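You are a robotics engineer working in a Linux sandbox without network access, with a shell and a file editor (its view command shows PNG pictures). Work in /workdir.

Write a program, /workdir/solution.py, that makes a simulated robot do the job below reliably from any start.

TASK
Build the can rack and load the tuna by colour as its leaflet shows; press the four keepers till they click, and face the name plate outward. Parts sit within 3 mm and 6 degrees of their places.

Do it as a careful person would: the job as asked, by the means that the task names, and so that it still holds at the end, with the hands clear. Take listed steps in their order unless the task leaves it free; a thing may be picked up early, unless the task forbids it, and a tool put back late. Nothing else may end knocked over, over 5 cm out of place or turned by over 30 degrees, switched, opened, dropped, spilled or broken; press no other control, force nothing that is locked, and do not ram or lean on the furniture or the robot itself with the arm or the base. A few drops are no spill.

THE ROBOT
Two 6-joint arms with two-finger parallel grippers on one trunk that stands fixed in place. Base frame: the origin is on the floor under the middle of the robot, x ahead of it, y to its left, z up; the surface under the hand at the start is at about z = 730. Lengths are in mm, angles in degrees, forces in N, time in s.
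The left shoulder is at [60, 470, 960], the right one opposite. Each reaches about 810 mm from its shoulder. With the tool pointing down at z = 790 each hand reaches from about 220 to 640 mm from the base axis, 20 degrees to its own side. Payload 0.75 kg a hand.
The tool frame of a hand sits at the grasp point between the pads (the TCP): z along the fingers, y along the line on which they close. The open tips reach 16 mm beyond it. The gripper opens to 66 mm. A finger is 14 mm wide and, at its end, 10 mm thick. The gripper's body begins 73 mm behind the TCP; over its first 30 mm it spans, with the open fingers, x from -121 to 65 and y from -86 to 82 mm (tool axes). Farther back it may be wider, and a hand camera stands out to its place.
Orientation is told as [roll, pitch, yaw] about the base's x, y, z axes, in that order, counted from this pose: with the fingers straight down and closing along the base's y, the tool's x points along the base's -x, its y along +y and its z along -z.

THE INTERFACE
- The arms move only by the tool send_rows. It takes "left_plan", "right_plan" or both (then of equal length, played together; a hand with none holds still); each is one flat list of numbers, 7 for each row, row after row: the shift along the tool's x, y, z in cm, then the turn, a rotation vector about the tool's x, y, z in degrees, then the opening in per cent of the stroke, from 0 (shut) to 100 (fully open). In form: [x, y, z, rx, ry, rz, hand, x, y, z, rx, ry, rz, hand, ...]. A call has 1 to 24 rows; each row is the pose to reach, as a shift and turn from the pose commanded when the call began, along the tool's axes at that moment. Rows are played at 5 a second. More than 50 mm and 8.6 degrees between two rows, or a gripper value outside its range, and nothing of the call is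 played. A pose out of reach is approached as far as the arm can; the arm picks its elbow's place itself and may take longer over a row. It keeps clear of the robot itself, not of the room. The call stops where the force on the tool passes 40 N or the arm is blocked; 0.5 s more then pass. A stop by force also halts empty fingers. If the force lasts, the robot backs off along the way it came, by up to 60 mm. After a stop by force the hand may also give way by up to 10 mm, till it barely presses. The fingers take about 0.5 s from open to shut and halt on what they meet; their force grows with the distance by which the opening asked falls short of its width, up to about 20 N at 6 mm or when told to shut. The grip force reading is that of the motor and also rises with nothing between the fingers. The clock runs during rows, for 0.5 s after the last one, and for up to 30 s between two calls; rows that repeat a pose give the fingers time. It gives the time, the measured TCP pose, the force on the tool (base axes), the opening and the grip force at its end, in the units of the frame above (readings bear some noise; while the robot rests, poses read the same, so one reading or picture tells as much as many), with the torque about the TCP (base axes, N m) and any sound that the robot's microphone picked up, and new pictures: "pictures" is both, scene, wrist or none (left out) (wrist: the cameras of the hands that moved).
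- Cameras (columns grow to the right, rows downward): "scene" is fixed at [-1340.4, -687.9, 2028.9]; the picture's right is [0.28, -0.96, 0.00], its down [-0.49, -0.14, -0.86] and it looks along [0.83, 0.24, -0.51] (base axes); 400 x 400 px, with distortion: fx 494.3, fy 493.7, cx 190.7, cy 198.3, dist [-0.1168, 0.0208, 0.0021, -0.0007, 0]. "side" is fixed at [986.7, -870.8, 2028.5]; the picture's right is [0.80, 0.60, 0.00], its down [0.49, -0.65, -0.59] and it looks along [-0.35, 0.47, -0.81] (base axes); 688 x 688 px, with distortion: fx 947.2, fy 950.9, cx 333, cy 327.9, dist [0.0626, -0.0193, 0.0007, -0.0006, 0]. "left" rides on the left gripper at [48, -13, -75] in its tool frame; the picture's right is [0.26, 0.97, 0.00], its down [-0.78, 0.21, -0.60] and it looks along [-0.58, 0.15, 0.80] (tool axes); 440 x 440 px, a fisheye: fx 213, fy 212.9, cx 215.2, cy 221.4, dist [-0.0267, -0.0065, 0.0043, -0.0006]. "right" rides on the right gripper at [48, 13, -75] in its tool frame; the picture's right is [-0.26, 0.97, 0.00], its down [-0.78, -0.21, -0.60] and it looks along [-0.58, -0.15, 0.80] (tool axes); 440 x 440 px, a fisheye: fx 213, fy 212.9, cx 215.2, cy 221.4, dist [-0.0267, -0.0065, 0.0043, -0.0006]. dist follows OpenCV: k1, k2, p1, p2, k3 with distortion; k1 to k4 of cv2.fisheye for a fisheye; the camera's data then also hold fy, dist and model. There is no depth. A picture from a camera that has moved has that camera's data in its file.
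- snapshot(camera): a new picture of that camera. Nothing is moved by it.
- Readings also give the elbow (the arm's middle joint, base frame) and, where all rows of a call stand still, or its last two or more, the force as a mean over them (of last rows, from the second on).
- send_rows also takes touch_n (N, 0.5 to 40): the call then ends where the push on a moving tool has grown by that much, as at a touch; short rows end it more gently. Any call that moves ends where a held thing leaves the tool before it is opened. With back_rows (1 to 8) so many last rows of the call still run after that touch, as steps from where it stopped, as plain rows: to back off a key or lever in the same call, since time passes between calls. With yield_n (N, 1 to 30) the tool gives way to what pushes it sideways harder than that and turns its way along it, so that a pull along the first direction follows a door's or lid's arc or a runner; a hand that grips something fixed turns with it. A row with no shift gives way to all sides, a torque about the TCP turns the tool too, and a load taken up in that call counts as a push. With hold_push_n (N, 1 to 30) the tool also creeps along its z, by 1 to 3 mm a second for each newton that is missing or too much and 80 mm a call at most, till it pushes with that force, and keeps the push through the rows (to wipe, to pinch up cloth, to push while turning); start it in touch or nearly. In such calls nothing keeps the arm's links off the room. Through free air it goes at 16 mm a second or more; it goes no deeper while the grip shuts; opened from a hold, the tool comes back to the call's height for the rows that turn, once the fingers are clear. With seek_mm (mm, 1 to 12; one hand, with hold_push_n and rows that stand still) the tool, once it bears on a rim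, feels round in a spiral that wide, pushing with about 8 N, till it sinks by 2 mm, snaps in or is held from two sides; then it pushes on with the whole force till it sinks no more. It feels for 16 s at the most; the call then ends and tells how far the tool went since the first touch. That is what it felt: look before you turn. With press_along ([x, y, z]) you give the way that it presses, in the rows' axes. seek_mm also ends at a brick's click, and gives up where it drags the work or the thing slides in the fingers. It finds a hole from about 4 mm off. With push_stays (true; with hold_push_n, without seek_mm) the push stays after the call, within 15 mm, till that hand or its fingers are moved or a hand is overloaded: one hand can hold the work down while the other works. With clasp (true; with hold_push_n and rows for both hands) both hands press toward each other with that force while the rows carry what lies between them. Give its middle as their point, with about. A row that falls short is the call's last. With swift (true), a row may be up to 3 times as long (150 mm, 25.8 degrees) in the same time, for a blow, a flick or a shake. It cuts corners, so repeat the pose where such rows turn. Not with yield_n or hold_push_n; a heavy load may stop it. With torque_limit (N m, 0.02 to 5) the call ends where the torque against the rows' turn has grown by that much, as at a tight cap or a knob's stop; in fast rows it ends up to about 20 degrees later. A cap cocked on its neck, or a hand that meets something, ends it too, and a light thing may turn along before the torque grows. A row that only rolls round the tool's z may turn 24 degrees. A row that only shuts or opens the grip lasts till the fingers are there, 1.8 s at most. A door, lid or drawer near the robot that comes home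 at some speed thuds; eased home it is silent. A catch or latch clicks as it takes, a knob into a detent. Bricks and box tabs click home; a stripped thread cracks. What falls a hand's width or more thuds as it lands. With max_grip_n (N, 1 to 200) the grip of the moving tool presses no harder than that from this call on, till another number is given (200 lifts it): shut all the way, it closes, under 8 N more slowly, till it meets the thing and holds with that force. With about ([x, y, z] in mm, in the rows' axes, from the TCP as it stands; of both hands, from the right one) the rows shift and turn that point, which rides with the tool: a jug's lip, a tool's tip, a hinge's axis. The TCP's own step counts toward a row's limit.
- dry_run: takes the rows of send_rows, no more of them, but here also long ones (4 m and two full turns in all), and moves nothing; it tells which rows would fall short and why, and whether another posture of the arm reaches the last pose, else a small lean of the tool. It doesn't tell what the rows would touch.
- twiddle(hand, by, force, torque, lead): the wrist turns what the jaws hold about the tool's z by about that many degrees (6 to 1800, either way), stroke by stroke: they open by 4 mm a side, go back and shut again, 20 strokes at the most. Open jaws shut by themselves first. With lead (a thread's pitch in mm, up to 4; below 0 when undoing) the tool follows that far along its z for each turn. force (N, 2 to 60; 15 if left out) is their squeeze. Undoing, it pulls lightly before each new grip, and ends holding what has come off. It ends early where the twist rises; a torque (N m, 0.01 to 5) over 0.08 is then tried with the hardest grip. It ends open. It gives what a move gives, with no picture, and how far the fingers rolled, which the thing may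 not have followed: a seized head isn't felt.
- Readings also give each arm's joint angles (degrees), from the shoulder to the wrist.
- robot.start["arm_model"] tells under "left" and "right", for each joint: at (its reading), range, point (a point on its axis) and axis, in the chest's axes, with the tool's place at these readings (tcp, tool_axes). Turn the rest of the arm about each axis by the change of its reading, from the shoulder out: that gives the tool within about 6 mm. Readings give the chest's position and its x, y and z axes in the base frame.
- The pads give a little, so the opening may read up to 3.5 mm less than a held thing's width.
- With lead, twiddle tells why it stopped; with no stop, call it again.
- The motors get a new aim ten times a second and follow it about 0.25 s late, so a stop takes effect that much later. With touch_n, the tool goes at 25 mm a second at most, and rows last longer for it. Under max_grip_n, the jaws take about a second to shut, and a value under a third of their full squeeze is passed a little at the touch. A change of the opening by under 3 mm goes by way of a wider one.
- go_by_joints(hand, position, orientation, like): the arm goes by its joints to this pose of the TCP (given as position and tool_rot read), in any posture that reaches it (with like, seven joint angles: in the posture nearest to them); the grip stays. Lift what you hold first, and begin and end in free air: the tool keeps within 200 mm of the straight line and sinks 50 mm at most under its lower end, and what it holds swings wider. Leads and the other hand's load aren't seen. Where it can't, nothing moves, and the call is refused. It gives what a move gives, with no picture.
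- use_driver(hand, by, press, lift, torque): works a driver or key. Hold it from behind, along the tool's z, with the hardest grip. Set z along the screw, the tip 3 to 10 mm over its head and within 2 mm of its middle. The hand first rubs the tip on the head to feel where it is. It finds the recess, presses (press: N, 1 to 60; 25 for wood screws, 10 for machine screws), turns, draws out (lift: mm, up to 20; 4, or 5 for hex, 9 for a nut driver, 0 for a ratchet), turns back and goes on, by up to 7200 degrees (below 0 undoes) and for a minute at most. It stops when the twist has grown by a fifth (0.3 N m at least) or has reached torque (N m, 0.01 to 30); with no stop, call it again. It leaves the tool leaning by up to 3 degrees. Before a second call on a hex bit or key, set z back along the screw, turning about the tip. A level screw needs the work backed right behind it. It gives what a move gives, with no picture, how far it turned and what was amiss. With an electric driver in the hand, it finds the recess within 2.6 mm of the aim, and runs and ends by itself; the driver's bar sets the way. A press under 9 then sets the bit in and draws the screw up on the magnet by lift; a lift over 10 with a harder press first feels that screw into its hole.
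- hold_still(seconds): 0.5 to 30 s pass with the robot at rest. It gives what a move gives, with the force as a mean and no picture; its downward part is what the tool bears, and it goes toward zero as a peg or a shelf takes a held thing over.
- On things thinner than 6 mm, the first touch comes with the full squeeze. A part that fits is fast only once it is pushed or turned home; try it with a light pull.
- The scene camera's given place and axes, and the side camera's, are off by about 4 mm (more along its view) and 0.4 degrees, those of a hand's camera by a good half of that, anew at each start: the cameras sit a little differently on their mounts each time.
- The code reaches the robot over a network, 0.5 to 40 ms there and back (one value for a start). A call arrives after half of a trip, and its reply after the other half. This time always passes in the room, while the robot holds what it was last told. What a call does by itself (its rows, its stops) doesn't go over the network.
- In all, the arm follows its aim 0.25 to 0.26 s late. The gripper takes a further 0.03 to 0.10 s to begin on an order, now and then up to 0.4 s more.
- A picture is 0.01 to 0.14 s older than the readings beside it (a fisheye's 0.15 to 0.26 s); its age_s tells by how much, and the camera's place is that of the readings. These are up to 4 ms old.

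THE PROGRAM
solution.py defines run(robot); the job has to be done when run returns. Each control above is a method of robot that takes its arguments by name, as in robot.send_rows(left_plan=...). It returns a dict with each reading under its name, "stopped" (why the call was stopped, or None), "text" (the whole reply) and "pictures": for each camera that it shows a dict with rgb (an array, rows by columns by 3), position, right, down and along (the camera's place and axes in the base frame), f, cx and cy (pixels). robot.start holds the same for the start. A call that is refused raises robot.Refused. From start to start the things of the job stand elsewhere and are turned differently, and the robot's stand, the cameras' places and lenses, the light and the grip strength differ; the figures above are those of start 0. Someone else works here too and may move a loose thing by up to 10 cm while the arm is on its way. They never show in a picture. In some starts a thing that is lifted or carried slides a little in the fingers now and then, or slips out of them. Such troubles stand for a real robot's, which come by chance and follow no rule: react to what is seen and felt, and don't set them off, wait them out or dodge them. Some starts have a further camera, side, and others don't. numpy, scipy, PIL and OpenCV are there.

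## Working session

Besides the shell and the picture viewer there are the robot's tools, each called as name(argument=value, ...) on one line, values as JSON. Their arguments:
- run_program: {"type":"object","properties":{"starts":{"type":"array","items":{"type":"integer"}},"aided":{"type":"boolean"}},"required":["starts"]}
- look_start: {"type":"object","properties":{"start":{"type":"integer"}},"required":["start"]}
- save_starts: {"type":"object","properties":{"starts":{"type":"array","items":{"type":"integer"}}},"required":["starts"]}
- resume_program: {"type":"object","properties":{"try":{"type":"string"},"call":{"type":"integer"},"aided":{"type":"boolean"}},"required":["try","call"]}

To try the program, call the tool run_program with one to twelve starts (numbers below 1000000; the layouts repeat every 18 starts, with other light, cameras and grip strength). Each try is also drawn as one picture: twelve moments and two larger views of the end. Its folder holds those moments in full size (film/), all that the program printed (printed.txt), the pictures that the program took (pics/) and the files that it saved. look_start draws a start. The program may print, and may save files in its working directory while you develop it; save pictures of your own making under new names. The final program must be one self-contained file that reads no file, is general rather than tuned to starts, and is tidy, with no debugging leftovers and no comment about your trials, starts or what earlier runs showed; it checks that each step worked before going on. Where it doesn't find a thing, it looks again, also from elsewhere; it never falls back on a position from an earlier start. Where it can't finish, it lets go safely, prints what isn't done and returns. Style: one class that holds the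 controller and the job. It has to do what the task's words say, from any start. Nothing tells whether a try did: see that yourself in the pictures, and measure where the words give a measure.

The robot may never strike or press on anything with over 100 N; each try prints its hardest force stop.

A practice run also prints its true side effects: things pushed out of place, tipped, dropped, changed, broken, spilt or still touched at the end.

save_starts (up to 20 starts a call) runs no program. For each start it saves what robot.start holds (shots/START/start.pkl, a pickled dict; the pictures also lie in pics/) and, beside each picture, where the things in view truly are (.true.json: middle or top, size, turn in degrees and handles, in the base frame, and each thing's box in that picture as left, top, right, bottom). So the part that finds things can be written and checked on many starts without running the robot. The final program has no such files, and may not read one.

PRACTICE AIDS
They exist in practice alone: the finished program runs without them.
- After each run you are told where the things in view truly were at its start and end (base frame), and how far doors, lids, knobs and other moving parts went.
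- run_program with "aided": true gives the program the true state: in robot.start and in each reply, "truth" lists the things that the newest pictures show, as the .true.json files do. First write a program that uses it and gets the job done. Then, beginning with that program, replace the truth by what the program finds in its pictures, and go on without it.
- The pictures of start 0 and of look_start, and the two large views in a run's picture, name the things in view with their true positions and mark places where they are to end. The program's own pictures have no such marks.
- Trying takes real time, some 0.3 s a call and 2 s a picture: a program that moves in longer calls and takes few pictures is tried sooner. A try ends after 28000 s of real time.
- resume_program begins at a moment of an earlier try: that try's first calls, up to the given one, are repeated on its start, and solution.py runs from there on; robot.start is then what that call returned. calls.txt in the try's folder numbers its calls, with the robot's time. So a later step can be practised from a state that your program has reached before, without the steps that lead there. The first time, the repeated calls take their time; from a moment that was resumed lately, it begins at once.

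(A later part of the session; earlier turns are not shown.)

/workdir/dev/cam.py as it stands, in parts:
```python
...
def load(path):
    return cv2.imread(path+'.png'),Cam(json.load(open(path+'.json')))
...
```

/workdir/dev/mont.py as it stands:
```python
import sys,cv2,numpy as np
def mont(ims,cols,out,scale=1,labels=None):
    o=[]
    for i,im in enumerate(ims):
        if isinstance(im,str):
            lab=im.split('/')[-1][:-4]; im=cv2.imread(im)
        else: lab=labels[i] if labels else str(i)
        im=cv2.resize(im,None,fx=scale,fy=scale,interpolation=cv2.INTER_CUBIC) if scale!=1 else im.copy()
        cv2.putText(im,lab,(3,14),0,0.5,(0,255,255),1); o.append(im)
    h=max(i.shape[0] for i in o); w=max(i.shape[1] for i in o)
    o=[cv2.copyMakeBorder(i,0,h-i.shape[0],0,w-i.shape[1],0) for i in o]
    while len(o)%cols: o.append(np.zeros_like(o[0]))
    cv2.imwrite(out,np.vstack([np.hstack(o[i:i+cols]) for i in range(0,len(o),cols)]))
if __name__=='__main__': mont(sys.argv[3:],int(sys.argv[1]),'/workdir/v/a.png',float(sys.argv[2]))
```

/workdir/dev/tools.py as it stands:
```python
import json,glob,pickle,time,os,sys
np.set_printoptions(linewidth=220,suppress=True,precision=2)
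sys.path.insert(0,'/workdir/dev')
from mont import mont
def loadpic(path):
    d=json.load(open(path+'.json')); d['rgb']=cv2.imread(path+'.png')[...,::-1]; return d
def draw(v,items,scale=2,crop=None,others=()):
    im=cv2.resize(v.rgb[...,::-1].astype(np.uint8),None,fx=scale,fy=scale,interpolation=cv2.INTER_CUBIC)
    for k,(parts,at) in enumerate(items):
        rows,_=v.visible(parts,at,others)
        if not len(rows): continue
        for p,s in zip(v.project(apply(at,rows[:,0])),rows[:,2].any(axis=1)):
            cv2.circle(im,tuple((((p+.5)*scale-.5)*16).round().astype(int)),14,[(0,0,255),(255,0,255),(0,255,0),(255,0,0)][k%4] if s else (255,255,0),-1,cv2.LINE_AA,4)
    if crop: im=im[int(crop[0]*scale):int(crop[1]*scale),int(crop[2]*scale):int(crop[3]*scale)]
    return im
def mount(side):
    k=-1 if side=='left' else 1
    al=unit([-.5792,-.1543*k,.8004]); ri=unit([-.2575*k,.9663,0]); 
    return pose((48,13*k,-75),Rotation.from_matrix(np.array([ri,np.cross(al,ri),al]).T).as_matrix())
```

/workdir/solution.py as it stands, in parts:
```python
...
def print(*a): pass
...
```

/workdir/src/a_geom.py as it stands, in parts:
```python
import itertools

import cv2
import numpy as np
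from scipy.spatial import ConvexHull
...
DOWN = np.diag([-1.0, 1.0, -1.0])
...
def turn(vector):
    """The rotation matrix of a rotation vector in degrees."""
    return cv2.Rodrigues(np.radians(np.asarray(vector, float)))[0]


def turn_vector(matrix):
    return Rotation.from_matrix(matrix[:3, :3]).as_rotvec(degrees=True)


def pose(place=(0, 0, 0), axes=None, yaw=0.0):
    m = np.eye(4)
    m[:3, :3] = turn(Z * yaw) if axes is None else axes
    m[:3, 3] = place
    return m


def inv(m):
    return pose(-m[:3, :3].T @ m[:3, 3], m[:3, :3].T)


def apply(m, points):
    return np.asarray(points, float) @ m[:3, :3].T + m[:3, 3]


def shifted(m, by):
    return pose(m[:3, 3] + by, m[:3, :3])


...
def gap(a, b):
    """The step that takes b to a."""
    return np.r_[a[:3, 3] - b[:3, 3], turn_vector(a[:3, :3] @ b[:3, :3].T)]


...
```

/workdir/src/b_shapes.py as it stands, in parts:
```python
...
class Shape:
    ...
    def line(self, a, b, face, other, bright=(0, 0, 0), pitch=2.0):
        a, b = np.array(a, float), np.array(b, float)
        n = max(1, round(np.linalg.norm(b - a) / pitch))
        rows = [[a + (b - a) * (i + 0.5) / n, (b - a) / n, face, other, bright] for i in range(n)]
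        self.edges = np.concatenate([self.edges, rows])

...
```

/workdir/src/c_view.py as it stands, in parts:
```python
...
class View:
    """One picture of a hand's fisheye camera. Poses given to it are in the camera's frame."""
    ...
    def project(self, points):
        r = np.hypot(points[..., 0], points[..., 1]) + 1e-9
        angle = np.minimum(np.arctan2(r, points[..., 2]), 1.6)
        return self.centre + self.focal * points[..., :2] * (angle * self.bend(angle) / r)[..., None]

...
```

```bash
cd /workdir
cat > src/d_arm.py <<'E'


# ---------------------------------------------------------------- the arms

def tool_pose(reply, name):
    axes = Rotation.from_euler('xyz', reply[name + '_tool_rot'], degrees=True).as_matrix() @ DOWN
    return pose(reply[name + '_position'], axes)


def new_arm(start, name):
    model = start['arm_model'][name]
    shoulder, elbow, wrist, tcp = np.array([*(model['point'][k] for k in (1, 3, 5)), model['tcp']])
    lengths = np.linalg.norm([elbow - shoulder, wrist - elbow, tcp - wrist], axis=1)
    return Record(name=name, shoulder=shoulder + start['chest position'], lengths=lengths)


def chain(arm, q):
    """The tool's pose, the joints' origins and their axes.

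    The angles are heading, upper arm from the vertical, elbow bend, forearm roll, wrist pitch and tool roll.
    """
    axes, place, origins, directions = np.eye(3), arm.shoulder, [], []
    for angle, about, length in zip(q, (Z, Y, Y, Z, Y, Z), (0, *arm.lengths[:2], 0, 0, arm.lengths[2])):
        origins.append(place)
        directions.append(axes @ about)
        axes = axes @ turn(about * angle)
        place = place + length * axes[:, 2]
    return pose(place, axes), np.array(origins), np.array(directions)


def jacobian(arm, q):
    """The step of the tool per degree of each joint."""
    tool, origins, directions = chain(arm, q)
    return np.vstack([np.radians(np.cross(directions, tool[:3, 3] - origins)).T, directions.T])


def angles(arm, tool):
    """The joint angles for a tool pose; a pose out of reach gives a straight elbow."""
    upper, fore, hand = arm.lengths
    x, y, z = tool[:3, 3] - hand * tool[:3, 2] - arm.shoulder
    bend = math.acos(min(1.0, max(-1.0, (x * x + y * y + z * z - upper ** 2 - fore ** 2) / (2 * upper * fore))))
    lean = math.atan2(math.hypot(x, y), z) - math.atan2(fore * math.sin(bend), upper + fore * math.cos(bend))
    heading, lean, bend = np.degrees([math.atan2(y, x), lean, bend])
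    w = (turn(Z * heading) @ turn(Y * (lean + bend))).T @ tool[:3, :3]
    wrist = math.atan2(w[1, 2], w[0, 2]), math.acos(min(1.0, max(-1.0, w[2, 2]))), math.atan2(w[2, 1], -w[2, 0])
    return np.array([heading, lean, bend, *np.degrees(wrist)])
E
python3 - <<'E'
s=open('/workdir/src/a_geom.py').read()
s=s.replace("import itertools\n","import itertools\nimport math\nfrom types import SimpleNamespace as Record\n")
open('/workdir/src/a_geom.py','w').write(s)
E
cat > dev/e7.py <<'E'

import pickle
def run(robot):
    arms={n:new_arm(robot.start,n) for n in ('left','right')}; log=[]
    c=np.array([t for t in robot.start['truth'] if t['name']=='bamboo plinth'][0]['centre'])
    for n,k in (('right',-1),('left',1)):
        a=arms[n]; a.cmd=pose((420,k*330,1000),DOWN); r=robot.go_by_joints(hand=n,position=[420,k*330,1000],orientation=[0,0,0]); a.q=angles(a,a.cmd); a.grip=100
    def move(goal,hold=1,pic=False,tag='',step=35):
        n=1
        for s,q in goal.items():
            a=arms[s]; T=[chain(a,a.q+(q-a.q)*u)[0] for u in np.linspace(0,1,11)]
            g=np.array([gap(x,y) for x,y in zip(T[1:],T)]); n=max(n,int(np.ceil(10*max(np.linalg.norm(g[:,:3],axis=1).max()/step,np.linalg.norm(g[:,3:],axis=1).max()/7))))
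        us=list(np.arange(1,n+1)/n)+[1]*hold; q0={s:arms[s].q for s in goal}
        for i in range(0,len(us),24):
            plan={}
            for s,q in goal.items():
                a=arms[s]; rows=[]
                for u in us[i:i+24]:
                    T=chain(a,q0[s]+(q-q0[s])*u)[0]; d=inv(a.cmd)@T; rows+=[*d[:3,3]/10,*turn_vector(d),a.grip]
                plan[s+'_plan']=[float(x) for x in rows]; a.cmd=T
            r=robot.send_rows(**plan,**({'pictures':'wrist'} if pic and i+24>=len(us) else {}))
            if r['stopped']: print(tag,r['stopped'])
        for s,q in goal.items(): arms[s].q=q
        log.append((tag,{s:a.q for s,a in arms.items()},r))
    rng=np.random.default_rng(int(c[0]+c[1]*7))
    def sample(s,k):
        a=arms[s]
        while True:
            p=np.array([rng.uniform(330,c[0]+50),k*rng.uniform(130,330),rng.uniform(900,960)])
            h=np.degrees(np.arctan2(*(p-a.shoulder)[1::-1]))+rng.uniform(-50,50)
            R=turn(Z*h)@turn(-Y*rng.uniform(0,45))@DOWN@turn(Z*rng.uniform(-70,70)); q=angles(a,pose(p,R))
            if 12<q[2]<90 and q[4]>25 and k*(p-120*R[:,0]-90*R[:,2])[1]>70: return q
    for i in range(16):
        move({'left':sample('left',1),'right':sample('right',-1)},pic=True,tag='big')
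        for j in range(3):
            g={s:a.q+rng.normal(size=6)*[1,1,1.5,2,2,2]-[0,.5,0,0,0,0] for s,a in arms.items()}
            for q in g.values(): q[2]=max(q[2],9)
            move(g,hold=j%2,tag='small',step=8)
    L,R=arms['left'],arms['right']
    move({'left':angles(L,pose((420,330,1000),DOWN)),'right':angles(R,pose((420,-330,1000),DOWN))})
    face=lambda k,lean,roll,p: pose(p,turn(X*-k*lean)@DOWN@turn(Z*roll))
    R.grip=50
    for lr,rr,lean,y in ((90,0,0,-90),(90,90,0,-110),(90,-90,10,-130),(90,45,40,-60),(90,-90,80,-40)):
        move({'left':angles(L,face(1,60,lr,(420,90,980))),'right':angles(R,face(-1,lean,rr,(420,y,960)))},pic=True,tag='see')
    pickle.dump((robot.start,log),open('log.pkl','wb'))
E
cat src/a_geom.py src/d_arm.py dev/e7.py > solution.py; python3 - <<'E'
exec(open('/workdir/solution.py').read())
np.set_printoptions(linewidth=200,suppress=True,precision=2)
s=pickle.load(open('/workdir/shots/0/start.pkl','rb'))
for n in ('left','right'):
    a=new_arm(s,n); T=tool_pose(s,n); q=angles(a,T); print(a.lengths,a.shoulder,q,s[n+'_joint angles'],gap(chain(a,q)[0],T))
L,R=new_arm(s,'left'),new_arm(s,'right')
face=lambda k,lean,roll,p: pose(p,turn(X*-k*lean)@DOWN@turn(Z*roll))
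for lr,rr,lean,y in ((90,0,0,-90),(90,90,0,-110),(90,-90,10,-130),(90,45,40,-60),(90,-90,80,-40)):
    A=face(1,60,lr,(420,90,980));B=face(-1,lean,rr,(420,y,960)); print(angles(L,A),A[:3,0],A[:3,2],angles(R,B),B[:3,0],B[:3,2])
E
```

```text
[305.84 300.05 199.76] [ 60.  470.  959.8] [-56.69  50.47  33.38  -0.06  97.51 -56.39] [56.7, 39.3, 0.0, 44.6, 0.1, 97.5, 56.3] [ 0. -0.  0. -0. -0.  0.]
[305.86 300.02 199.75] [  60.  -470.   959.8] [13.68 25.84 72.9  -0.04 82.4  13.48] [13.7, 14.7, 0.0, 84.1, 0.0, 82.5, 13.5] [ 0. -0.  0.  0. -0. -0.]
[-29.9   29.93  88.97 -73.03  51.72 104.78] [-0.    0.5  -0.87] [ 0.   -0.87 -0.5 ] [46.55 46.96 44.72  0.   88.32 46.55] [-1.  0.  0.] [ 0.  0. -1.]
[-29.9   29.93  88.97 -73.03  51.72 104.78] [-0.    0.5  -0.87] [ 0.   -0.87 -0.5 ] [ 45.    43.35  50.95   0.    85.7  135.  ] [-0.  1.  0.] [ 0.  0. -1.]
[-29.9   29.93  88.97 -73.03  51.72 104.78] [-0.    0.5  -0.87] [ 0.   -0.87 -0.5 ] [ 40.3   35.29  64.84   7.94  73.52 -51.53] [-0.   -0.98 -0.17] [ 0.    0.17 -0.98]
[-29.9   29.93  88.97 -73.03  51.72 104.78] [-0.    0.5  -0.87] [ 0.   -0.87 -0.5 ] [38.03 34.6  74.57 40.47 51.27 62.51] [-0.71  0.54  0.45] [ 0.    0.64 -0.77]
[-29.9   29.93  88.97 -73.03  51.72 104.78] [-0.    0.5  -0.87] [ 0.   -0.87 -0.5 ] [  32.94   41.16   89.48  104.71   58.7  -131.82] [-0.   -0.17 -0.98] [ 0.    0.98 -0.17]
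```

run_program(starts=[0,1,7,10], aided=true)

```text
start 0: the program crashed; ended at 3 s after 2 calls; force stops 0; side effects: none; picture: runs/007_start0/film.png
truly, at the start (base frame, mm): bamboo plinth middle [586.0, -105.0, 752.0], turned -90.0 degrees; stepped side middle [614.0, 177.0, 789.0], turned 180.0 degrees; stepped side middle [666.0, 177.0, 789.0], turned 180.0 degrees; collared rod middle [408.0, 177.0, 759.0], turned -90.0 degrees; collared rod middle [448.0, 177.0, 759.0], turned -90.0 degrees; collared rod middle [488.0, 177.0, 759.0], turned -90.0 degrees; collared rod middle [528.0, 177.0, 759.0], turned -90.0 degrees; small tuna can middle [424.0, -418.0, 778.0], turned 180.0 degrees; small tuna can middle [534.0, -356.0, 778.0], turned 180.0 degrees; small tuna can middle [424.0, -294.0, 778.0], turned 180.0 degrees; small tuna can middle [424.0, -480.0, 778.0], turned 180.0 degrees; small tuna can middle [534.0, -418.0, 778.0], turned 180.0 degrees; small tuna can middle [424.0, -356.0, 778.0], turned 180.0 degrees; small tuna can middle [534.0, -294.0, 778.0], turned 180.0 degrees; small tuna can middle [534.0, -480.0, 778.0], turned 180.0 degrees; name plate middle [425.0, -105.0, 764.0], turned -90.0 degrees
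truly, at the end (base frame, mm): bamboo plinth middle [586.0, -105.0, 752.0], turned -90.0 degrees; stepped side middle [614.0, 177.0, 789.0], turned 180.0 degrees; stepped side middle [666.0, 177.0, 789.0], turned 180.0 degrees; collared rod middle [408.0, 177.0, 759.0], turned -90.0 degrees; collared rod middle [448.0, 177.0, 759.0], turned -90.0 degrees; collared rod middle [488.0, 177.0, 759.0], turned -90.0 degrees; collared rod middle [528.0, 177.0, 759.0], turned -90.0 degrees; small tuna can middle [424.0, -418.0, 778.0], turned 180.0 degrees; small tuna can middle [534.0, -356.0, 778.0], turned 180.0 degrees; small tuna can middle [424.0, -294.0, 778.0], turned 180.0 degrees; small tuna can middle [424.0, -480.0, 778.0], turned 180.0 degrees; small tuna can middle [534.0, -418.0, 778.0], turned 180.0 degrees; small tuna can middle [424.0, -356.0, 778.0], turned 180.0 degrees; small tuna can middle [534.0, -294.0, 778.0], turned 180.0 degrees; small tuna can middle [534.0, -480.0, 778.0], turned 180.0 degrees; name plate middle [425.0, -105.0, 764.0], turned -90.0 degrees
Traceback (most recent call last):
  File "solution.py", line 143, in run
    rng=np.random.default_rng(int(c[0]+c[1]*7))
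  File "numpy/random/_generator.pyx", line 5082, in numpy.random._generator.default_rng
  File "numpy/random/_pcg64.pyx", line 123, in numpy.random._pcg64.PCG64.__init__
  File "numpy/random/bit_generator.pyx", line 535, in numpy.random.bit_generator.BitGenerator.__init__
  File "numpy/random/bit_generator.pyx", line 315, in numpy.random.bit_generator.SeedSequence.__init__
  File "numpy/random/bit_generator.pyx", line 389, in numpy.random.bit_generator.SeedSequence.get_assembled_entropy
  File "numpy/random/bit_generator.pyx", line 140, in numpy.random.bit_generator._coerce_to_uint32_array
  File "numpy/random/bit_generator.pyx", line 70, in numpy.random.bit_generator._int_to_uint32_array
ValueError: expected non-negative integer

start 1: the program ran to its end; ended at 153 s after 75 calls; force stops 0; side effects: none; picture: runs/007_start1/film.png
truly, at the start (base frame, mm): bamboo plinth middle [486.0, -5.0, 752.0], turned -90.0 degrees; stepped side middle [514.0, 277.0, 789.0], turned 180.0 degrees; stepped side middle [566.0, 277.0, 789.0], turned 180.0 degrees; collared rod middle [308.0, 277.0, 759.0], turned -90.0 degrees; collared rod middle [348.0, 277.0, 759.0], turned -90.0 degrees; collared rod middle [388.0, 277.0, 759.0], turned -90.0 degrees; collared rod middle [428.0, 277.0, 759.0], turned -90.0 degrees; small tuna can middle [324.0, -318.0, 778.0], turned 180.0 degrees; small tuna can middle [434.0, -256.0, 778.0], turned 180.0 degrees; small tuna can middle [324.0, -194.0, 778.0], turned 180.0 degrees; small tuna can middle [324.0, -380.0, 778.0], turned 180.0 degrees; small tuna can middle [434.0, -318.0, 778.0], turned 180.0 degrees; small tuna can middle [324.0, -256.0, 778.0], turned 180.0 degrees; small tuna can middle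 [434.0, -194.0, 778.0], turned 180.0 degrees; small tuna can middle [434.0, -380.0, 778.0], turned 180.0 degrees; name plate middle [325.0, -5.0, 764.0], turned -90.0 degrees
truly, at the end (base frame, mm): bamboo plinth middle [486.0, -5.0, 752.0], turned -90.0 degrees; stepped side middle [514.0, 277.0, 789.0], turned 180.0 degrees; stepped side middle [566.0, 277.0, 789.0], turned 180.0 degrees; collared rod middle [308.0, 277.0, 759.0], turned -90.0 degrees; collared rod middle [348.0, 277.0, 759.0], turned -90.0 degrees; collared rod middle [388.0, 277.0, 759.0], turned -90.0 degrees; collared rod middle [428.0, 277.0, 759.0], turned -90.0 degrees; small tuna can middle [324.0, -318.0, 778.0], turned 180.0 degrees; small tuna can middle [434.0, -256.0, 778.0], turned 180.0 degrees; small tuna can middle [324.0, -194.0, 778.0], turned 180.0 degrees; small tuna can middle [324.0, -380.0, 778.0], turned 180.0 degrees; small tuna can middle [434.0, -318.0, 778.0], turned 180.0 degrees; small tuna can middle [324.0, -256.0, 778.0], turned 180.0 degrees; small tuna can middle [434.0, -194.0, 778.0], turned 180.0 degrees; small tuna can middle [434.0, -380.0, 778.0], turned 180.0 degrees; name plate middle [325.0, -5.0, 764.0], turned -90.0 degrees

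start 7: the program ran to its end; ended at 152 s after 73 calls; force stops 0; side effects: none; picture: runs/007_start7/film.png
truly, at the start (base frame, mm): bamboo plinth middle [536.0, -55.0, 752.0], turned -90.0 degrees; stepped side middle [564.0, 227.0, 789.0], turned 180.0 degrees; stepped side middle [616.0, 227.0, 789.0], turned 180.0 degrees; collared rod middle [358.0, 227.0, 759.0], turned -90.0 degrees; collared rod middle [398.0, 227.0, 759.0], turned -90.0 degrees; collared rod middle [438.0, 227.0, 759.0], turned -90.0 degrees; collared rod middle [478.0, 227.0, 759.0], turned -90.0 degrees; small tuna can middle [374.0, -368.0, 778.0], turned 180.0 degrees; small tuna can middle [484.0, -306.0, 778.0], turned 180.0 degrees; small tuna can middle [374.0, -244.0, 778.0], turned 180.0 degrees; small tuna can middle [374.0, -430.0, 778.0], turned 180.0 degrees; small tuna can middle [484.0, -368.0, 778.0], turned 180.0 degrees; small tuna can middle [374.0, -306.0, 778.0], turned 180.0 degrees; small tuna can middle [484.0, -244.0, 778.0], turned 180.0 degrees; small tuna can middle [484.0, -430.0, 778.0], turned 180.0 degrees; name plate middle [375.0, -55.0, 764.0], turned -90.0 degrees
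truly, at the end (base frame, mm): bamboo plinth middle [536.0, -55.0, 752.0], turned -90.0 degrees; stepped side middle [564.0, 227.0, 789.0], turned 180.0 degrees; stepped side middle [616.0, 227.0, 789.0], turned 180.0 degrees; collared rod middle [358.0, 227.0, 759.0], turned -90.0 degrees; collared rod middle [398.0, 227.0, 759.0], turned -90.0 degrees; collared rod middle [438.0, 227.0, 759.0], turned -90.0 degrees; collared rod middle [478.0, 227.0, 759.0], turned -90.0 degrees; small tuna can middle [374.0, -368.0, 778.0], turned 180.0 degrees; small tuna can middle [484.0, -306.0, 778.0], turned 180.0 degrees; small tuna can middle [374.0, -244.0, 778.0], turned 180.0 degrees; small tuna can middle [374.0, -430.0, 778.0], turned 180.0 degrees; small tuna can middle [484.0, -368.0, 778.0], turned 180.0 degrees; small tuna can middle [374.0, -306.0, 778.0], turned 180.0 degrees; small tuna can middle [484.0, -244.0, 778.0], turned 180.0 degrees; small tuna can middle [484.0, -430.0, 778.0], turned 180.0 degrees; name plate middle [375.0, -55.0, 764.0], turned -90.0 degrees

start 10: the program ran to its end; ended at 145 s after 73 calls; force stops 0; side effects: none; picture: runs/007_start10/film.png
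truly, at the start (base frame, mm): bamboo plinth middle [486.0, 45.0, 752.0], turned -90.0 degrees; stepped side middle [514.0, 327.0, 789.0], turned 180.0 degrees; stepped side middle [566.0, 327.0, 789.0], turned 180.0 degrees; collared rod middle [308.0, 327.0, 759.0], turned -90.0 degrees; collared rod middle [348.0, 327.0, 759.0], turned -90.0 degrees; collared rod middle [388.0, 327.0, 759.0], turned -90.0 degrees; collared rod middle [428.0, 327.0, 759.0], turned -90.0 degrees; small tuna can middle [324.0, -268.0, 778.0], turned 180.0 degrees; small tuna can middle [434.0, -206.0, 778.0], turned 180.0 degrees; small tuna can middle [324.0, -144.0, 778.0], turned 180.0 degrees; small tuna can middle [324.0, -330.0, 778.0], turned 180.0 degrees; small tuna can middle [434.0, -268.0, 778.0], turned 180.0 degrees; small tuna can middle [324.0, -206.0, 778.0], turned 180.0 degrees; small tuna can middle [434.0, -144.0, 778.0], turned 180.0 degrees; small tuna can middle [434.0, -330.0, 778.0], turned 180.0 degrees; name plate middle [325.0, 45.0, 764.0], turned -90.0 degrees
truly, at the end (base frame, mm): bamboo plinth middle [486.0, 45.0, 752.0], turned -90.0 degrees; stepped side middle [514.0, 327.0, 789.0], turned 180.0 degrees; stepped side middle [566.0, 327.0, 789.0], turned 180.0 degrees; collared rod middle [308.0, 327.0, 759.0], turned -90.0 degrees; collared rod middle [348.0, 327.0, 759.0], turned -90.0 degrees; collared rod middle [388.0, 327.0, 759.0], turned -90.0 degrees; collared rod middle [428.0, 327.0, 759.0], turned -90.0 degrees; small tuna can middle [324.0, -268.0, 778.0], turned 180.0 degrees; small tuna can middle [434.0, -206.0, 778.0], turned 180.0 degrees; small tuna can middle [324.0, -144.0, 778.0], turned 180.0 degrees; small tuna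 can middle [324.0, -330.0, 778.0], turned 180.0 degrees; small tuna can middle [434.0, -268.0, 778.0], turned 180.0 degrees; small tuna can middle [324.0, -206.0, 778.0], turned 180.0 degrees; small tuna can middle [434.0, -144.0, 778.0], turned 180.0 degrees; small tuna can middle [434.0, -330.0, 778.0], turned 180.0 degrees; name plate middle [325.0, 45.0, 764.0], turned -90.0 degrees
```

```bash
cd /workdir && cat > dev/lag.py <<'E'
for f in ['src/a_geom.py','src/d_arm.py']: exec(open('/workdir/'+f).read())
import pickle
np.set_printoptions(linewidth=200,suppress=True,precision=3)
def levers(a,q):
    T,o,d=chain(a,q); pts=np.array([o[2],o[4],T[:3,3],o[4]-100*T[:3,0]])
    L=np.einsum('jki,i->jk',np.cross(d[:,None],pts[None]-o[:,None]),-Z)/1000
    return L
for st in (1,7,10):
    start,log=pickle.load(open(f'runs/007_start{st}/log.pkl','rb'))
    for s in ('left','right'):
        a=new_arm(start,s); C=np.array([l[1][s] for l in log]); Q=np.array([angles(a,tool_pose(l[2],s)) for l in log]); L=np.array([levers(a,q) for q in Q])
        print(st,s)
        dq=np.diff(Q,axis=0); way=np.sign(dq); lag=(Q-C)[1:]; big=np.array([l[0]!='small' for l in log])[1:]
        for j in range(6):
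            m=np.abs(dq[:,j])>.5
            f={0:[],1:[L[1:,1,0],L[1:,1,1],L[1:,1,2]],2:[L[1:,2,1],L[1:,2,2]],3:[L[1:,3,2]],4:[L[1:,4,2]],5:[]}[j]
            g={0:None,1:L[1:,1,1],2:L[1:,2,1],3:np.abs(L[1:,3,2]),4:np.abs(L[1:,4,2]),5:None}[j]
            A=np.array([np.ones(len(lag)),*f,-way[:,j],*([] if g is None else [-way[:,j]*g]),-way[:,j]*big]).T
            x=np.linalg.lstsq(A[m],lag[m,j],rcond=None)[0]; print('  ',j,m.sum(),x,'rms %.3f'%(A[m]@x-lag[m,j]).std())
E
python3 dev/lag.py; ls runs/007_start1/pics | tail -20 | grep png | tr '\n' ' '; python3 dev/mont.py 3 1.3 $(ls runs/007_start1/pics/*left.png | tail -5) $(ls runs/007_start1/pics/*right.png | tail -1)
```

```text
1 left
   0 41 [0.006 0.246 0.018] rms 0.101
   1 31 [-0.741 -0.908  2.412  1.637  0.151  1.265 -0.062] rms 0.188
   2 36 [ 1.778 -1.603 -1.937 -0.137  1.418  0.099] rms 0.309
   3 50 [0.054 1.617 0.095 0.095 0.045] rms 0.193
   4 55 [-0.105  2.212  0.044  1.286 -0.01 ] rms 0.196
   5 47 [-0.038  0.192  0.172] rms 0.245
1 right
   0 41 [ 0.018  0.305 -0.018] rms 0.098
   1 31 [ 0.454 -0.305  1.186  0.341 -0.413  2.057  0.149] rms 0.172
   2 46 [-1.976  5.353  3.337 -0.321  2.233  0.141] rms 0.237
   3 56 [ 0.006  3.246  0.1   -0.049 -0.047] rms 0.161
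   4 55 [ 0.019  0.318  0.096  1.295 -0.078] rms 0.216
   5 47 [ 0.029  0.357 -0.017] rms 0.171
7 left
   0 38 [ 0.006  0.318 -0.064] rms 0.109
   1 42 [ 0.839  1.167 -3.404  3.262  0.295  1.106 -0.042] rms 0.138
   2 47 [-1.866  8.7   -0.522 -2.711 11.043  0.124] rms 0.280
   3 57 [ 0.029  2.785  0.132  0.457 -0.008] rms 0.139
   4 59 [-0.01   2.005  0.101 -0.023 -0.017] rms 0.208
   5 52 [-0.03   0.289  0.065] rms 0.214
7 right
   0 43 [ 0.007  0.285 -0.024] rms 0.096
   1 34 [-1.11  -8.728  7.212  1.131 -0.654  2.689  0.003] rms 0.136
   2 49 [-0.947  2.886  2.061  0.082  1.085 -0.015] rms 0.266
   3 57 [ 0.039  1.294  0.145  0.772 -0.063] rms 0.157
   4 61 [-0.038  1.917  0.101  1.286 -0.062] rms 0.227
   5 56 [-0.059  0.313  0.022] rms 0.197
10 left
   0 34 [ 0.015  0.31  -0.004] rms 0.086
   1 27 [ 0.468  6.205 -1.485  0.56  -0.513  2.766  0.012] rms 0.122
   2 44 [-1.249  7.002 -0.408  0.351  0.224  0.117] rms 0.229
   3 54 [ 0.003  0.117  0.06   3.688 -0.004] rms 0.154
   4 52 [-0.061  2.723  0.173 -1.212 -0.046] rms 0.226
   5 49 [-0.002  0.28   0.054] rms 0.182
10 right
   0 32 [ 0.031  0.304 -0.064] rms 0.116
   1 37 [-0.321 -2.722  1.54   2.277 -0.424  2.239 -0.037] rms 0.128
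   2 50 [-2.153  8.006  1.818 -0.461  3.347 -0.09 ] rms 0.231
   3 53 [-0.06   4.098  0.162 -0.813 -0.015] rms 0.130
   4 60 [-0.036  1.603  0.19  -1.045 -0.011] rms 0.214
   5 52 [0.039 0.386 0.034] rms 0.165
089_left.png 089_right.png 090_left.png 090_right.png 093_left.png 093_right.png 094_left.png 094_right.png 096_left.png 096_right.png 
```

View /workdir/v/a.png

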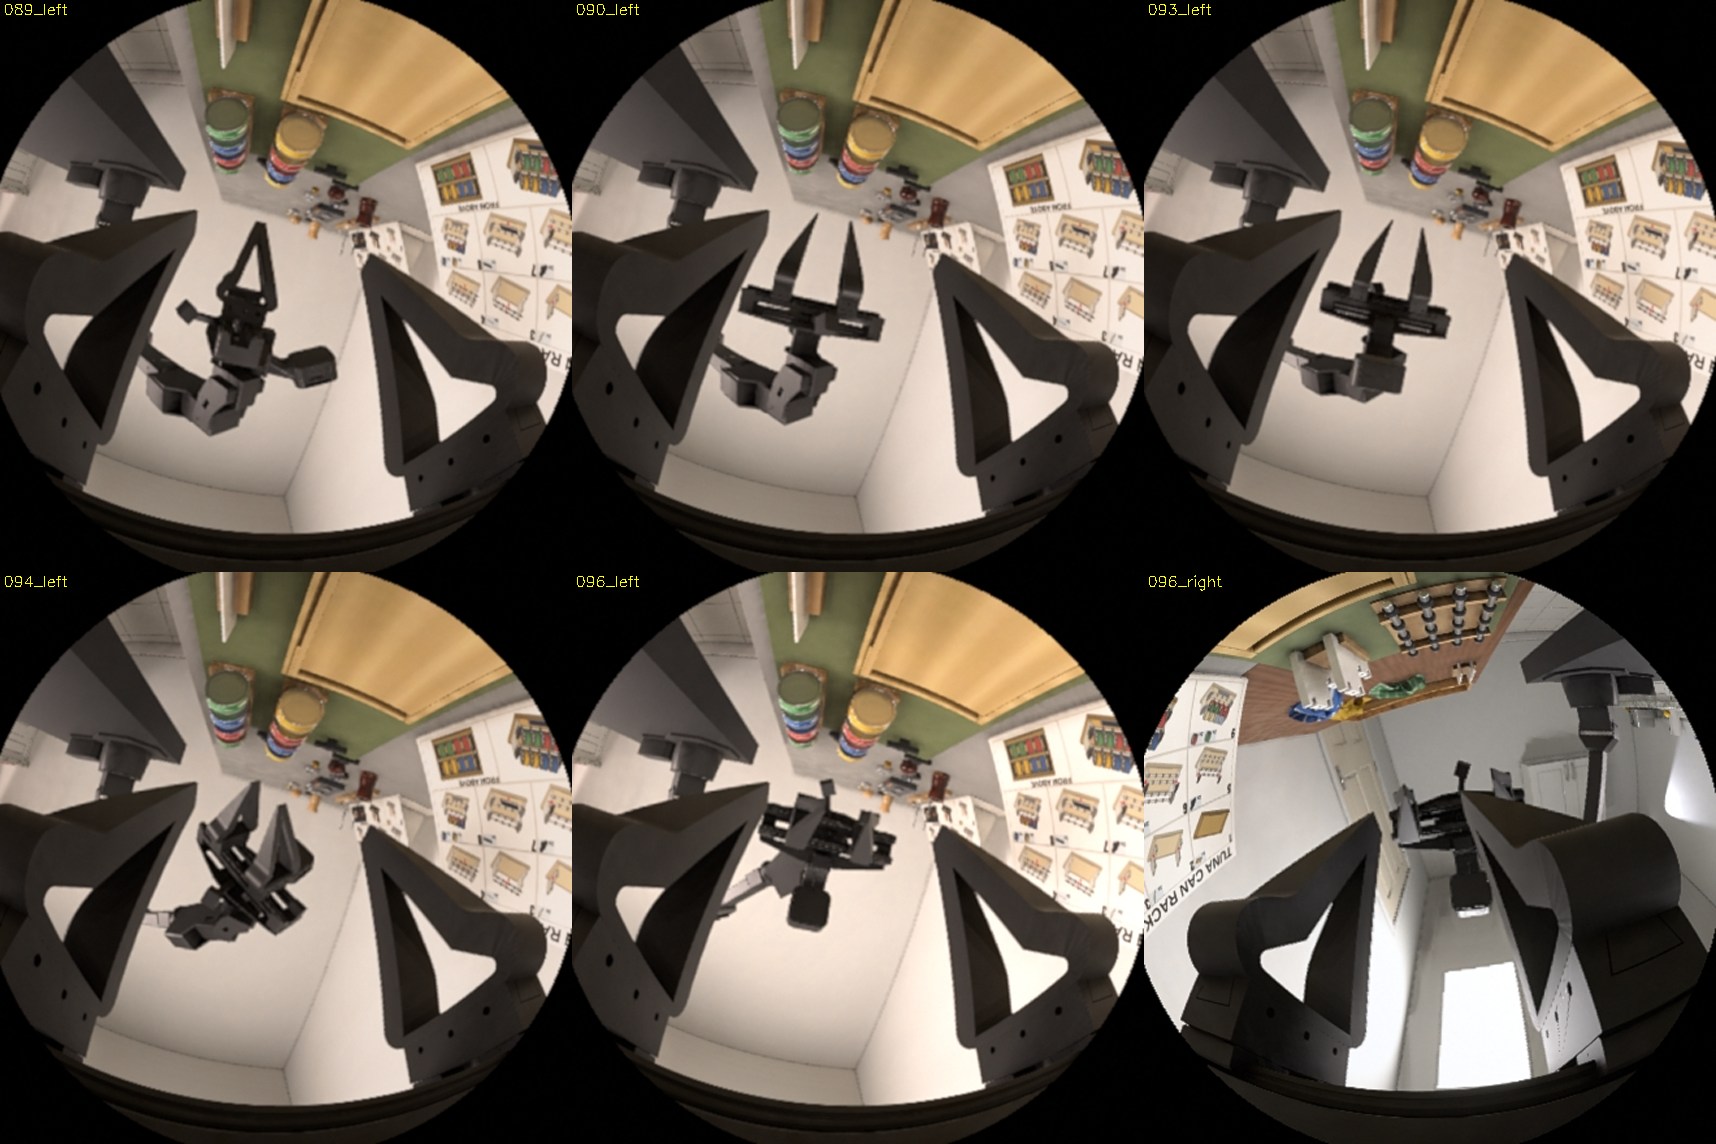

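```bash
cd /workdir && cat > dev/g1.py <<'E'
for f in ['src/a_geom.py','src/b_shapes.py','src/c_view.py','src/d_arm.py','dev/parts0.py','dev/tools.py']: exec(open('/workdir/'+f).read())
start,log=pickle.load(open('runs/007_start1/log.pkl','rb')); M=pickle.load(open('dev/mounts.pkl','rb'))
ims=[]
for l,ax,off in ((log[-5],0,0),(log[-4],1,10),(log[-3],1,-20)):
    r=l[2]; v=View(r['pictures']['left']); rel=M[1,'left']@inv(tool_pose(r,'left'))@tool_pose(r,'right'); print(inv(rel)[:3,3])
    us=np.arange(-140,110,.5); zs=np.arange(30,-250,-.5)
    P=np.zeros((len(zs),len(us),3)); P[...,ax]=us[None]; P[...,1-ax]=off; P[...,2]=zs[:,None]
    im=v.sample(v.rgb,v.project(apply(rel,P))); im=(np.clip(im/255,0,1)**.5*255).astype(np.uint8)[...,::-1].copy()
    for x in range(-140,110,20): cv2.line(im,(int((x+140)*2),0),(int((x+140)*2),600),(0,0,255) if x==0 else (0,160,0),1)
    for z in range(-240,30,20): cv2.line(im,(0,int((30-z)*2)),(500,int((30-z)*2)),(0,0,255) if z==0 else (0,160,0),1)
    ims.append(im)
mont(ims,3,'v/a.png')
a=new_arm(start,'left'); C=np.array([l[1]['left'] for l in log]); Q=np.array([angles(a,tool_pose(l[2],'left')) for l in log])
for i in range(1,25): print(log[i][0][:3],(C[i]-C[i-1]).round(1),(Q-C)[i])
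E
python3 dev/g1.py
```

```text
[ 11.15 276.15 -24.66]
[290.84  -6.6  -36.55]
[-310.88   12.4    20.05]
sma [ 0.4  0.  -2.5 -0.2 -1.2  4. ] [-0.27  0.58  0.66 -0.37  0.37 -0.17]
sma [ 0.7 -0.6  0.4  0.7 -1.1 -3.2] [-0.41  1.24  0.26  0.09  0.36 -0.1 ]
sma [-0.1 -2.2  2.1 -1.5  2.7  1.5] [-0.25  1.63  0.16  0.13  0.05 -0.26]
big [ 12.   11.7  -9.   13.3  -1.5 -96. ] [-0.14  0.33  1.05 -0.2   0.05  0.51]
sma [-0.6  0.6  1.  -0.3 -1.6 -2.1] [ 0.38  0.35  0.03 -0.02  0.45  0.41]
sma [-0.3 -0.3  0.6 -0.7  0.9 -0.2] [ 0.15  0.64  0.38  0.26 -0.19 -0.17]
sma [-0.9 -0.4 -1.   0.9  1.7 -0.2] [ 0.21  1.05  1.06 -0.39 -0.27  0.08]
big [  5.1   4.2   3.1 -39.1 -20.9 149.2] [-0.41  0.39  0.26  0.46  0.12 -0.64]
sma [ 0.7  0.  -0.9  1.3  3.   0.4] [-0.33  0.43  1.09 -0.36 -0.2   0.16]
sma [-0.2  0.   0.9 -0.6 -2.6  1.6] [-0.05  0.55  0.13  0.48  0.32 -0.95]
sma [ 2.  -1.1 -0.6  3.9 -3.2  0.7] [-0.25  1.61  0.87  0.05  0.34 -0.06]
big [ -4.5   3.2 -13.3   8.7  43.3 -93.8] [ 0.39  0.52  0.87 -0.13 -0.04  0.2 ]
sma [-2.  -0.5 -0.3  0.3  0.4  0. ] [ 0.34  1.02  0.99 -0.15 -0.04  0.04]
sma [-0.7 -1.   0.7 -0.9  0.8  2.5] [ 0.27  1.85  0.27  0.26  0.06 -0.3 ]
sma [-1.6 -0.1 -0.3  1.6  1.8 -0.1] [ 0.33  1.49  0.57 -0.26 -0.1   0.05]
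big [13.3 -8.4 10.1 -3.9 -0.5 74.9] [-0.23  1.84 -0.25  0.12  0.05 -0.4 ]
sma [ 0.1  0.1 -0.7 -1.  -1.7 -0.3] [-0.3   1.57  0.5   0.36  0.07  0.01]
sma [ 1.3  1.4 -2.1 -1.7  2.9  1.7] [-0.41  0.25  1.14  0.15 -0.22 -0.29]
sma [-0.9  1.  -0.1 -0.4  2.6 -1.3] [ 0.48  0.35  0.86  0.15 -0.23  0.58]
big [-22.9  -4.1   6.6  10.8 -11.7 -46.5] [ 0.1   1.33  0.28 -0.01  0.25  0.13]
sma [ 0.7 -1.3 -1.1 -2.  -0.4  1.3] [-0.22  1.56  1.    0.05  0.15 -0.15]
sma [ 0.  -0.1  1.3  1.8  0.1  0.9] [-0.11  1.63  0.02 -0.33  0.2  -0.2 ]
sma [ 0.9 -0.8 -0.4 -1.9  0.2 -0.3] [-0.14  1.71  0.51 -0.06  0.17  0.09]
big [ 20.   18.7 -24.7  -7.7  13.3   9.4] [-0.08  0.68  0.45  0.23  0.14 -0.14]
```

View /workdir/v/a.png

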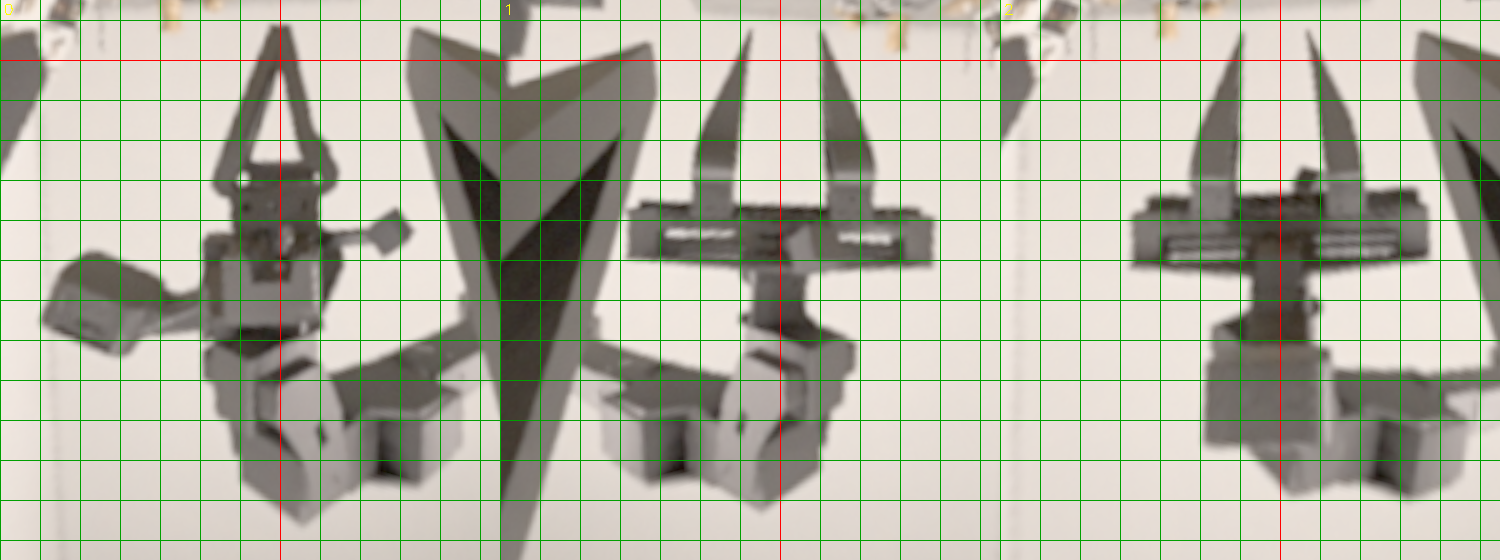

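```bash
cd /workdir
python3 - <<'E'
s=open('/workdir/dev/e7.py').read()
a=s.index("    rng=np.random"); 
s=s[:a].replace("    c=np.array([t for t in robot.start['truth'] if t['name']=='bamboo plinth'][0]['centre'])\n","")+'''    L,R=arms['left'],arms['right']
    q0={'left':angles(L,pose((520,100,900),turn(-Y*30)@DOWN)),'right':angles(R,pose((480,-200,900),DOWN))}
    move(q0,tag='big')
    for i in range(4): move(q0,hold=0,tag='hold')
    for j,st in ((0,.07),(4,.1),(1,.15),(2,.15)):
        for d in [1]*9+[-1]*14: move({s:a.q+np.eye(6)[j]*st*d for s,a in arms.items()},hold=0,tag='j%d'%j)
    for i in range(10): move({s:angles(a,shifted(a.cmd,-Z*1.5)) for s,a in arms.items()},hold=0,tag='z')
    for i in range(4):
        move({s:angles(a,shifted(a.cmd,Z*30)) for s,a in arms.items()},hold=0,tag='up')
        move({s:angles(a,shifted(a.cmd,-Z*30)) for s,a in arms.items()},hold=1,tag='dn',step=3 if i<2 else 10)
    pickle.dump((robot.start,log),open('log.pkl','wb'))
'''
open('/workdir/dev/e8.py','w').write(s)
E
cat src/a_geom.py src/d_arm.py dev/e8.py > solution.py
```

```text
(no output)
```

run_program(starts=[5], aided=true)

```text
start 5: the program ran to its end; ended at 99 s after 117 calls; force stops 0; side effects: none; picture: runs/008_start5/film.png
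truly, at the start (base frame, mm): bamboo plinth middle [536.0, -55.0, 752.0], turned -90.0 degrees; stepped side middle [564.0, 227.0, 789.0], turned 180.0 degrees; stepped side middle [616.0, 227.0, 789.0], turned 180.0 degrees; collared rod middle [358.0, 227.0, 759.0], turned -90.0 degrees; collared rod middle [398.0, 227.0, 759.0], turned -90.0 degrees; collared rod middle [438.0, 227.0, 759.0], turned -90.0 degrees; collared rod middle [478.0, 227.0, 759.0], turned -90.0 degrees; small tuna can middle [374.0, -368.0, 778.0], turned 180.0 degrees; small tuna can middle [484.0, -306.0, 778.0], turned 180.0 degrees; small tuna can middle [374.0, -244.0, 778.0], turned 180.0 degrees; small tuna can middle [374.0, -430.0, 778.0], turned 180.0 degrees; small tuna can middle [484.0, -368.0, 778.0], turned 180.0 degrees; small tuna can middle [374.0, -306.0, 778.0], turned 180.0 degrees; small tuna can middle [484.0, -244.0, 778.0], turned 180.0 degrees; small tuna can middle [484.0, -430.0, 778.0], turned 180.0 degrees; name plate middle [375.0, -55.0, 764.0], turned -90.0 degrees
truly, at the end (base frame, mm): bamboo plinth middle [536.0, -55.0, 752.0], turned -90.0 degrees; stepped side middle [564.0, 227.0, 789.0], turned 180.0 degrees; stepped side middle [616.0, 227.0, 789.0], turned 180.0 degrees; collared rod middle [358.0, 227.0, 759.0], turned -90.0 degrees; collared rod middle [398.0, 227.0, 759.0], turned -90.0 degrees; collared rod middle [438.0, 227.0, 759.0], turned -90.0 degrees; collared rod middle [478.0, 227.0, 759.0], turned -90.0 degrees; small tuna can middle [374.0, -368.0, 778.0], turned 180.0 degrees; small tuna can middle [484.0, -306.0, 778.0], turned 180.0 degrees; small tuna can middle [374.0, -244.0, 778.0], turned 180.0 degrees; small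 tuna can middle [374.0, -430.0, 778.0], turned 180.0 degrees; small tuna can middle [484.0, -368.0, 778.0], turned 180.0 degrees; small tuna can middle [374.0, -306.0, 778.0], turned 180.0 degrees; small tuna can middle [484.0, -244.0, 778.0], turned 180.0 degrees; small tuna can middle [484.0, -430.0, 778.0], turned 180.0 degrees; name plate middle [375.0, -55.0, 764.0], turned -90.0 degrees
```

```bash
cd /workdir && cat > dev/lag2.py <<'E'
for f in ['src/a_geom.py','src/d_arm.py']: exec(open('/workdir/'+f).read())
import pickle
np.set_printoptions(linewidth=250,suppress=True,precision=2)
start,log=pickle.load(open('runs/008_start5/log.pkl','rb')); tags=np.array([l[0] for l in log])
for s in ('left','right'):
    a=new_arm(start,s); C=np.array([l[1][s] for l in log]); Q=np.array([angles(a,tool_pose(l[2],s)) for l in log]); P=np.array([l[2][s+'_position'] for l in log]); print(s,C[0])
    print((Q-C)[[0,4]])
    for j in (0,4,1,2):
        m=np.where(tags=='j%d'%j)[0]; print(j,((Q[m,j]-Q[m[0]-1,j])*100).round().astype(int)); print('    others',np.abs(Q[m]-Q[m[0]-1]).max(0))
    m=np.where(tags=='z')[0]; print((P[m]-P[m[0]-1]).T)
    m=np.where(tags=='dn')[0]; print(np.c_[(Q-C)[m],P[m]])
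E
python3 dev/lag2.py
```

```text
left [-45.75  48.67  58.56  26.33  53.86 -57.91]
[[-0.01  0.47  0.91 -0.59  0.24  0.39]
 [-0.04  0.58  0.71 -0.47  0.33  0.24]]
0 [  0   3   2   6   8  25  29  31  40  45  45  46  46  44  43  44  45  45  26   9   7   5 -10]
    others [0.46 0.23 0.23 0.29 0.34 0.21]
4 [  8  -5 -21 -23 -19 -21  74  75  78  79  81  46  44  46  11  10  11  13 -16 -15 -14 -40 -36]
    others [0.1  0.16 0.21 0.12 0.81 0.34]
1 [ -6   0   7  21  26  36  70  86  99  97 104 101 105 103  97  97 100  97  96  95  80  66  58]
    others [0.09 1.05 0.27 0.21 0.76 0.35]
2 [  7  34  71  70  69  79  94  96 126 121 122 119 110  97  70  72  69  65  41  24  12  13   3]
    others [0.06 0.53 1.26 0.29 0.54 0.3 ]
[[ 0.6  0.8  0.6  1.5  2.   2.3  2.7  3.2  3.5  3.8]
 [-0.5 -1.  -0.7 -1.7 -2.2 -2.5 -3.  -3.5 -3.9 -4.6]
 [ 0.8  1.2  1.5  1.9  2.3  2.2  2.4  2.1  2.2  2.2]]
[[ -0.02   0.85  -0.36  -0.04   0.47  -0.01 520.9   93.5  890.9 ]
 [ -0.03   0.59   0.01   0.     0.38  -0.09 520.1   94.2  891.4 ]
 [ -0.04   0.58  -0.01  -0.     0.41  -0.09 520.    94.1  891.6 ]
 [ -0.06   0.73  -0.21  -0.08   0.37   0.14 520.3   93.2  891.2 ]]
right [32.75 43.57 62.24  0.   74.19 32.75]
[[-0.38  0.29  1.57 -0.07 -0.28 -0.37]
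 [-0.36  0.28  1.54 -0.03 -0.38 -0.36]]
0 [ 3  9  9 14 26 35 40 47 49 50 52 55 56 55 58 58 58 58 56 56 55 45 43]
    others [0.58 0.44 0.97 0.06 0.56 0.33]
4 [  1   2   0  -7 -24  56  42  47  46  44  45  55  57  55  66 -18 -21 -21 -13  -8 -19 -12  -9]
    others [0.22 0.15 0.17 0.2  0.66 0.16]
1 [  9   3  16  19  43  42  70  75  81  96  93  99  96 101  98 101  95  95  93  93  79  77  47]
    others [0.11 1.01 0.24 0.39 0.92 0.3 ]
2 [ 13  12  12  31  67  70 118 119 124 123 129 127 127 104  92  68  81  49  47  29  27  17 -17]
    others [0.1  0.54 1.29 0.09 0.34 0.13]
[[ 0.4  0.6  1.   2.3  2.7  3.6  3.7  3.9  4.3  4.4]
 [ 0.2  0.7  1.   1.5  1.8  2.3  2.4  2.6  2.6  2.7]
 [ 0.2  0.3  0.4  0.5  0.4 -0.6 -1.1 -1.3 -2.2 -2.4]]
[[   0.05    0.52   -0.04   -0.      0.21   -0.11  485.6  -199.6   891.  ]
 [   0.06    0.54    0.     -0.      0.16   -0.09  485.5  -199.5   890.7 ]
 [   0.03    0.6    -0.15    0.05    0.33   -0.14  485.6  -199.5   890.9 ]
 [   0.04    0.47    0.07   -0.      0.15   -0.12  485.4  -199.8   890.9 ]]
```

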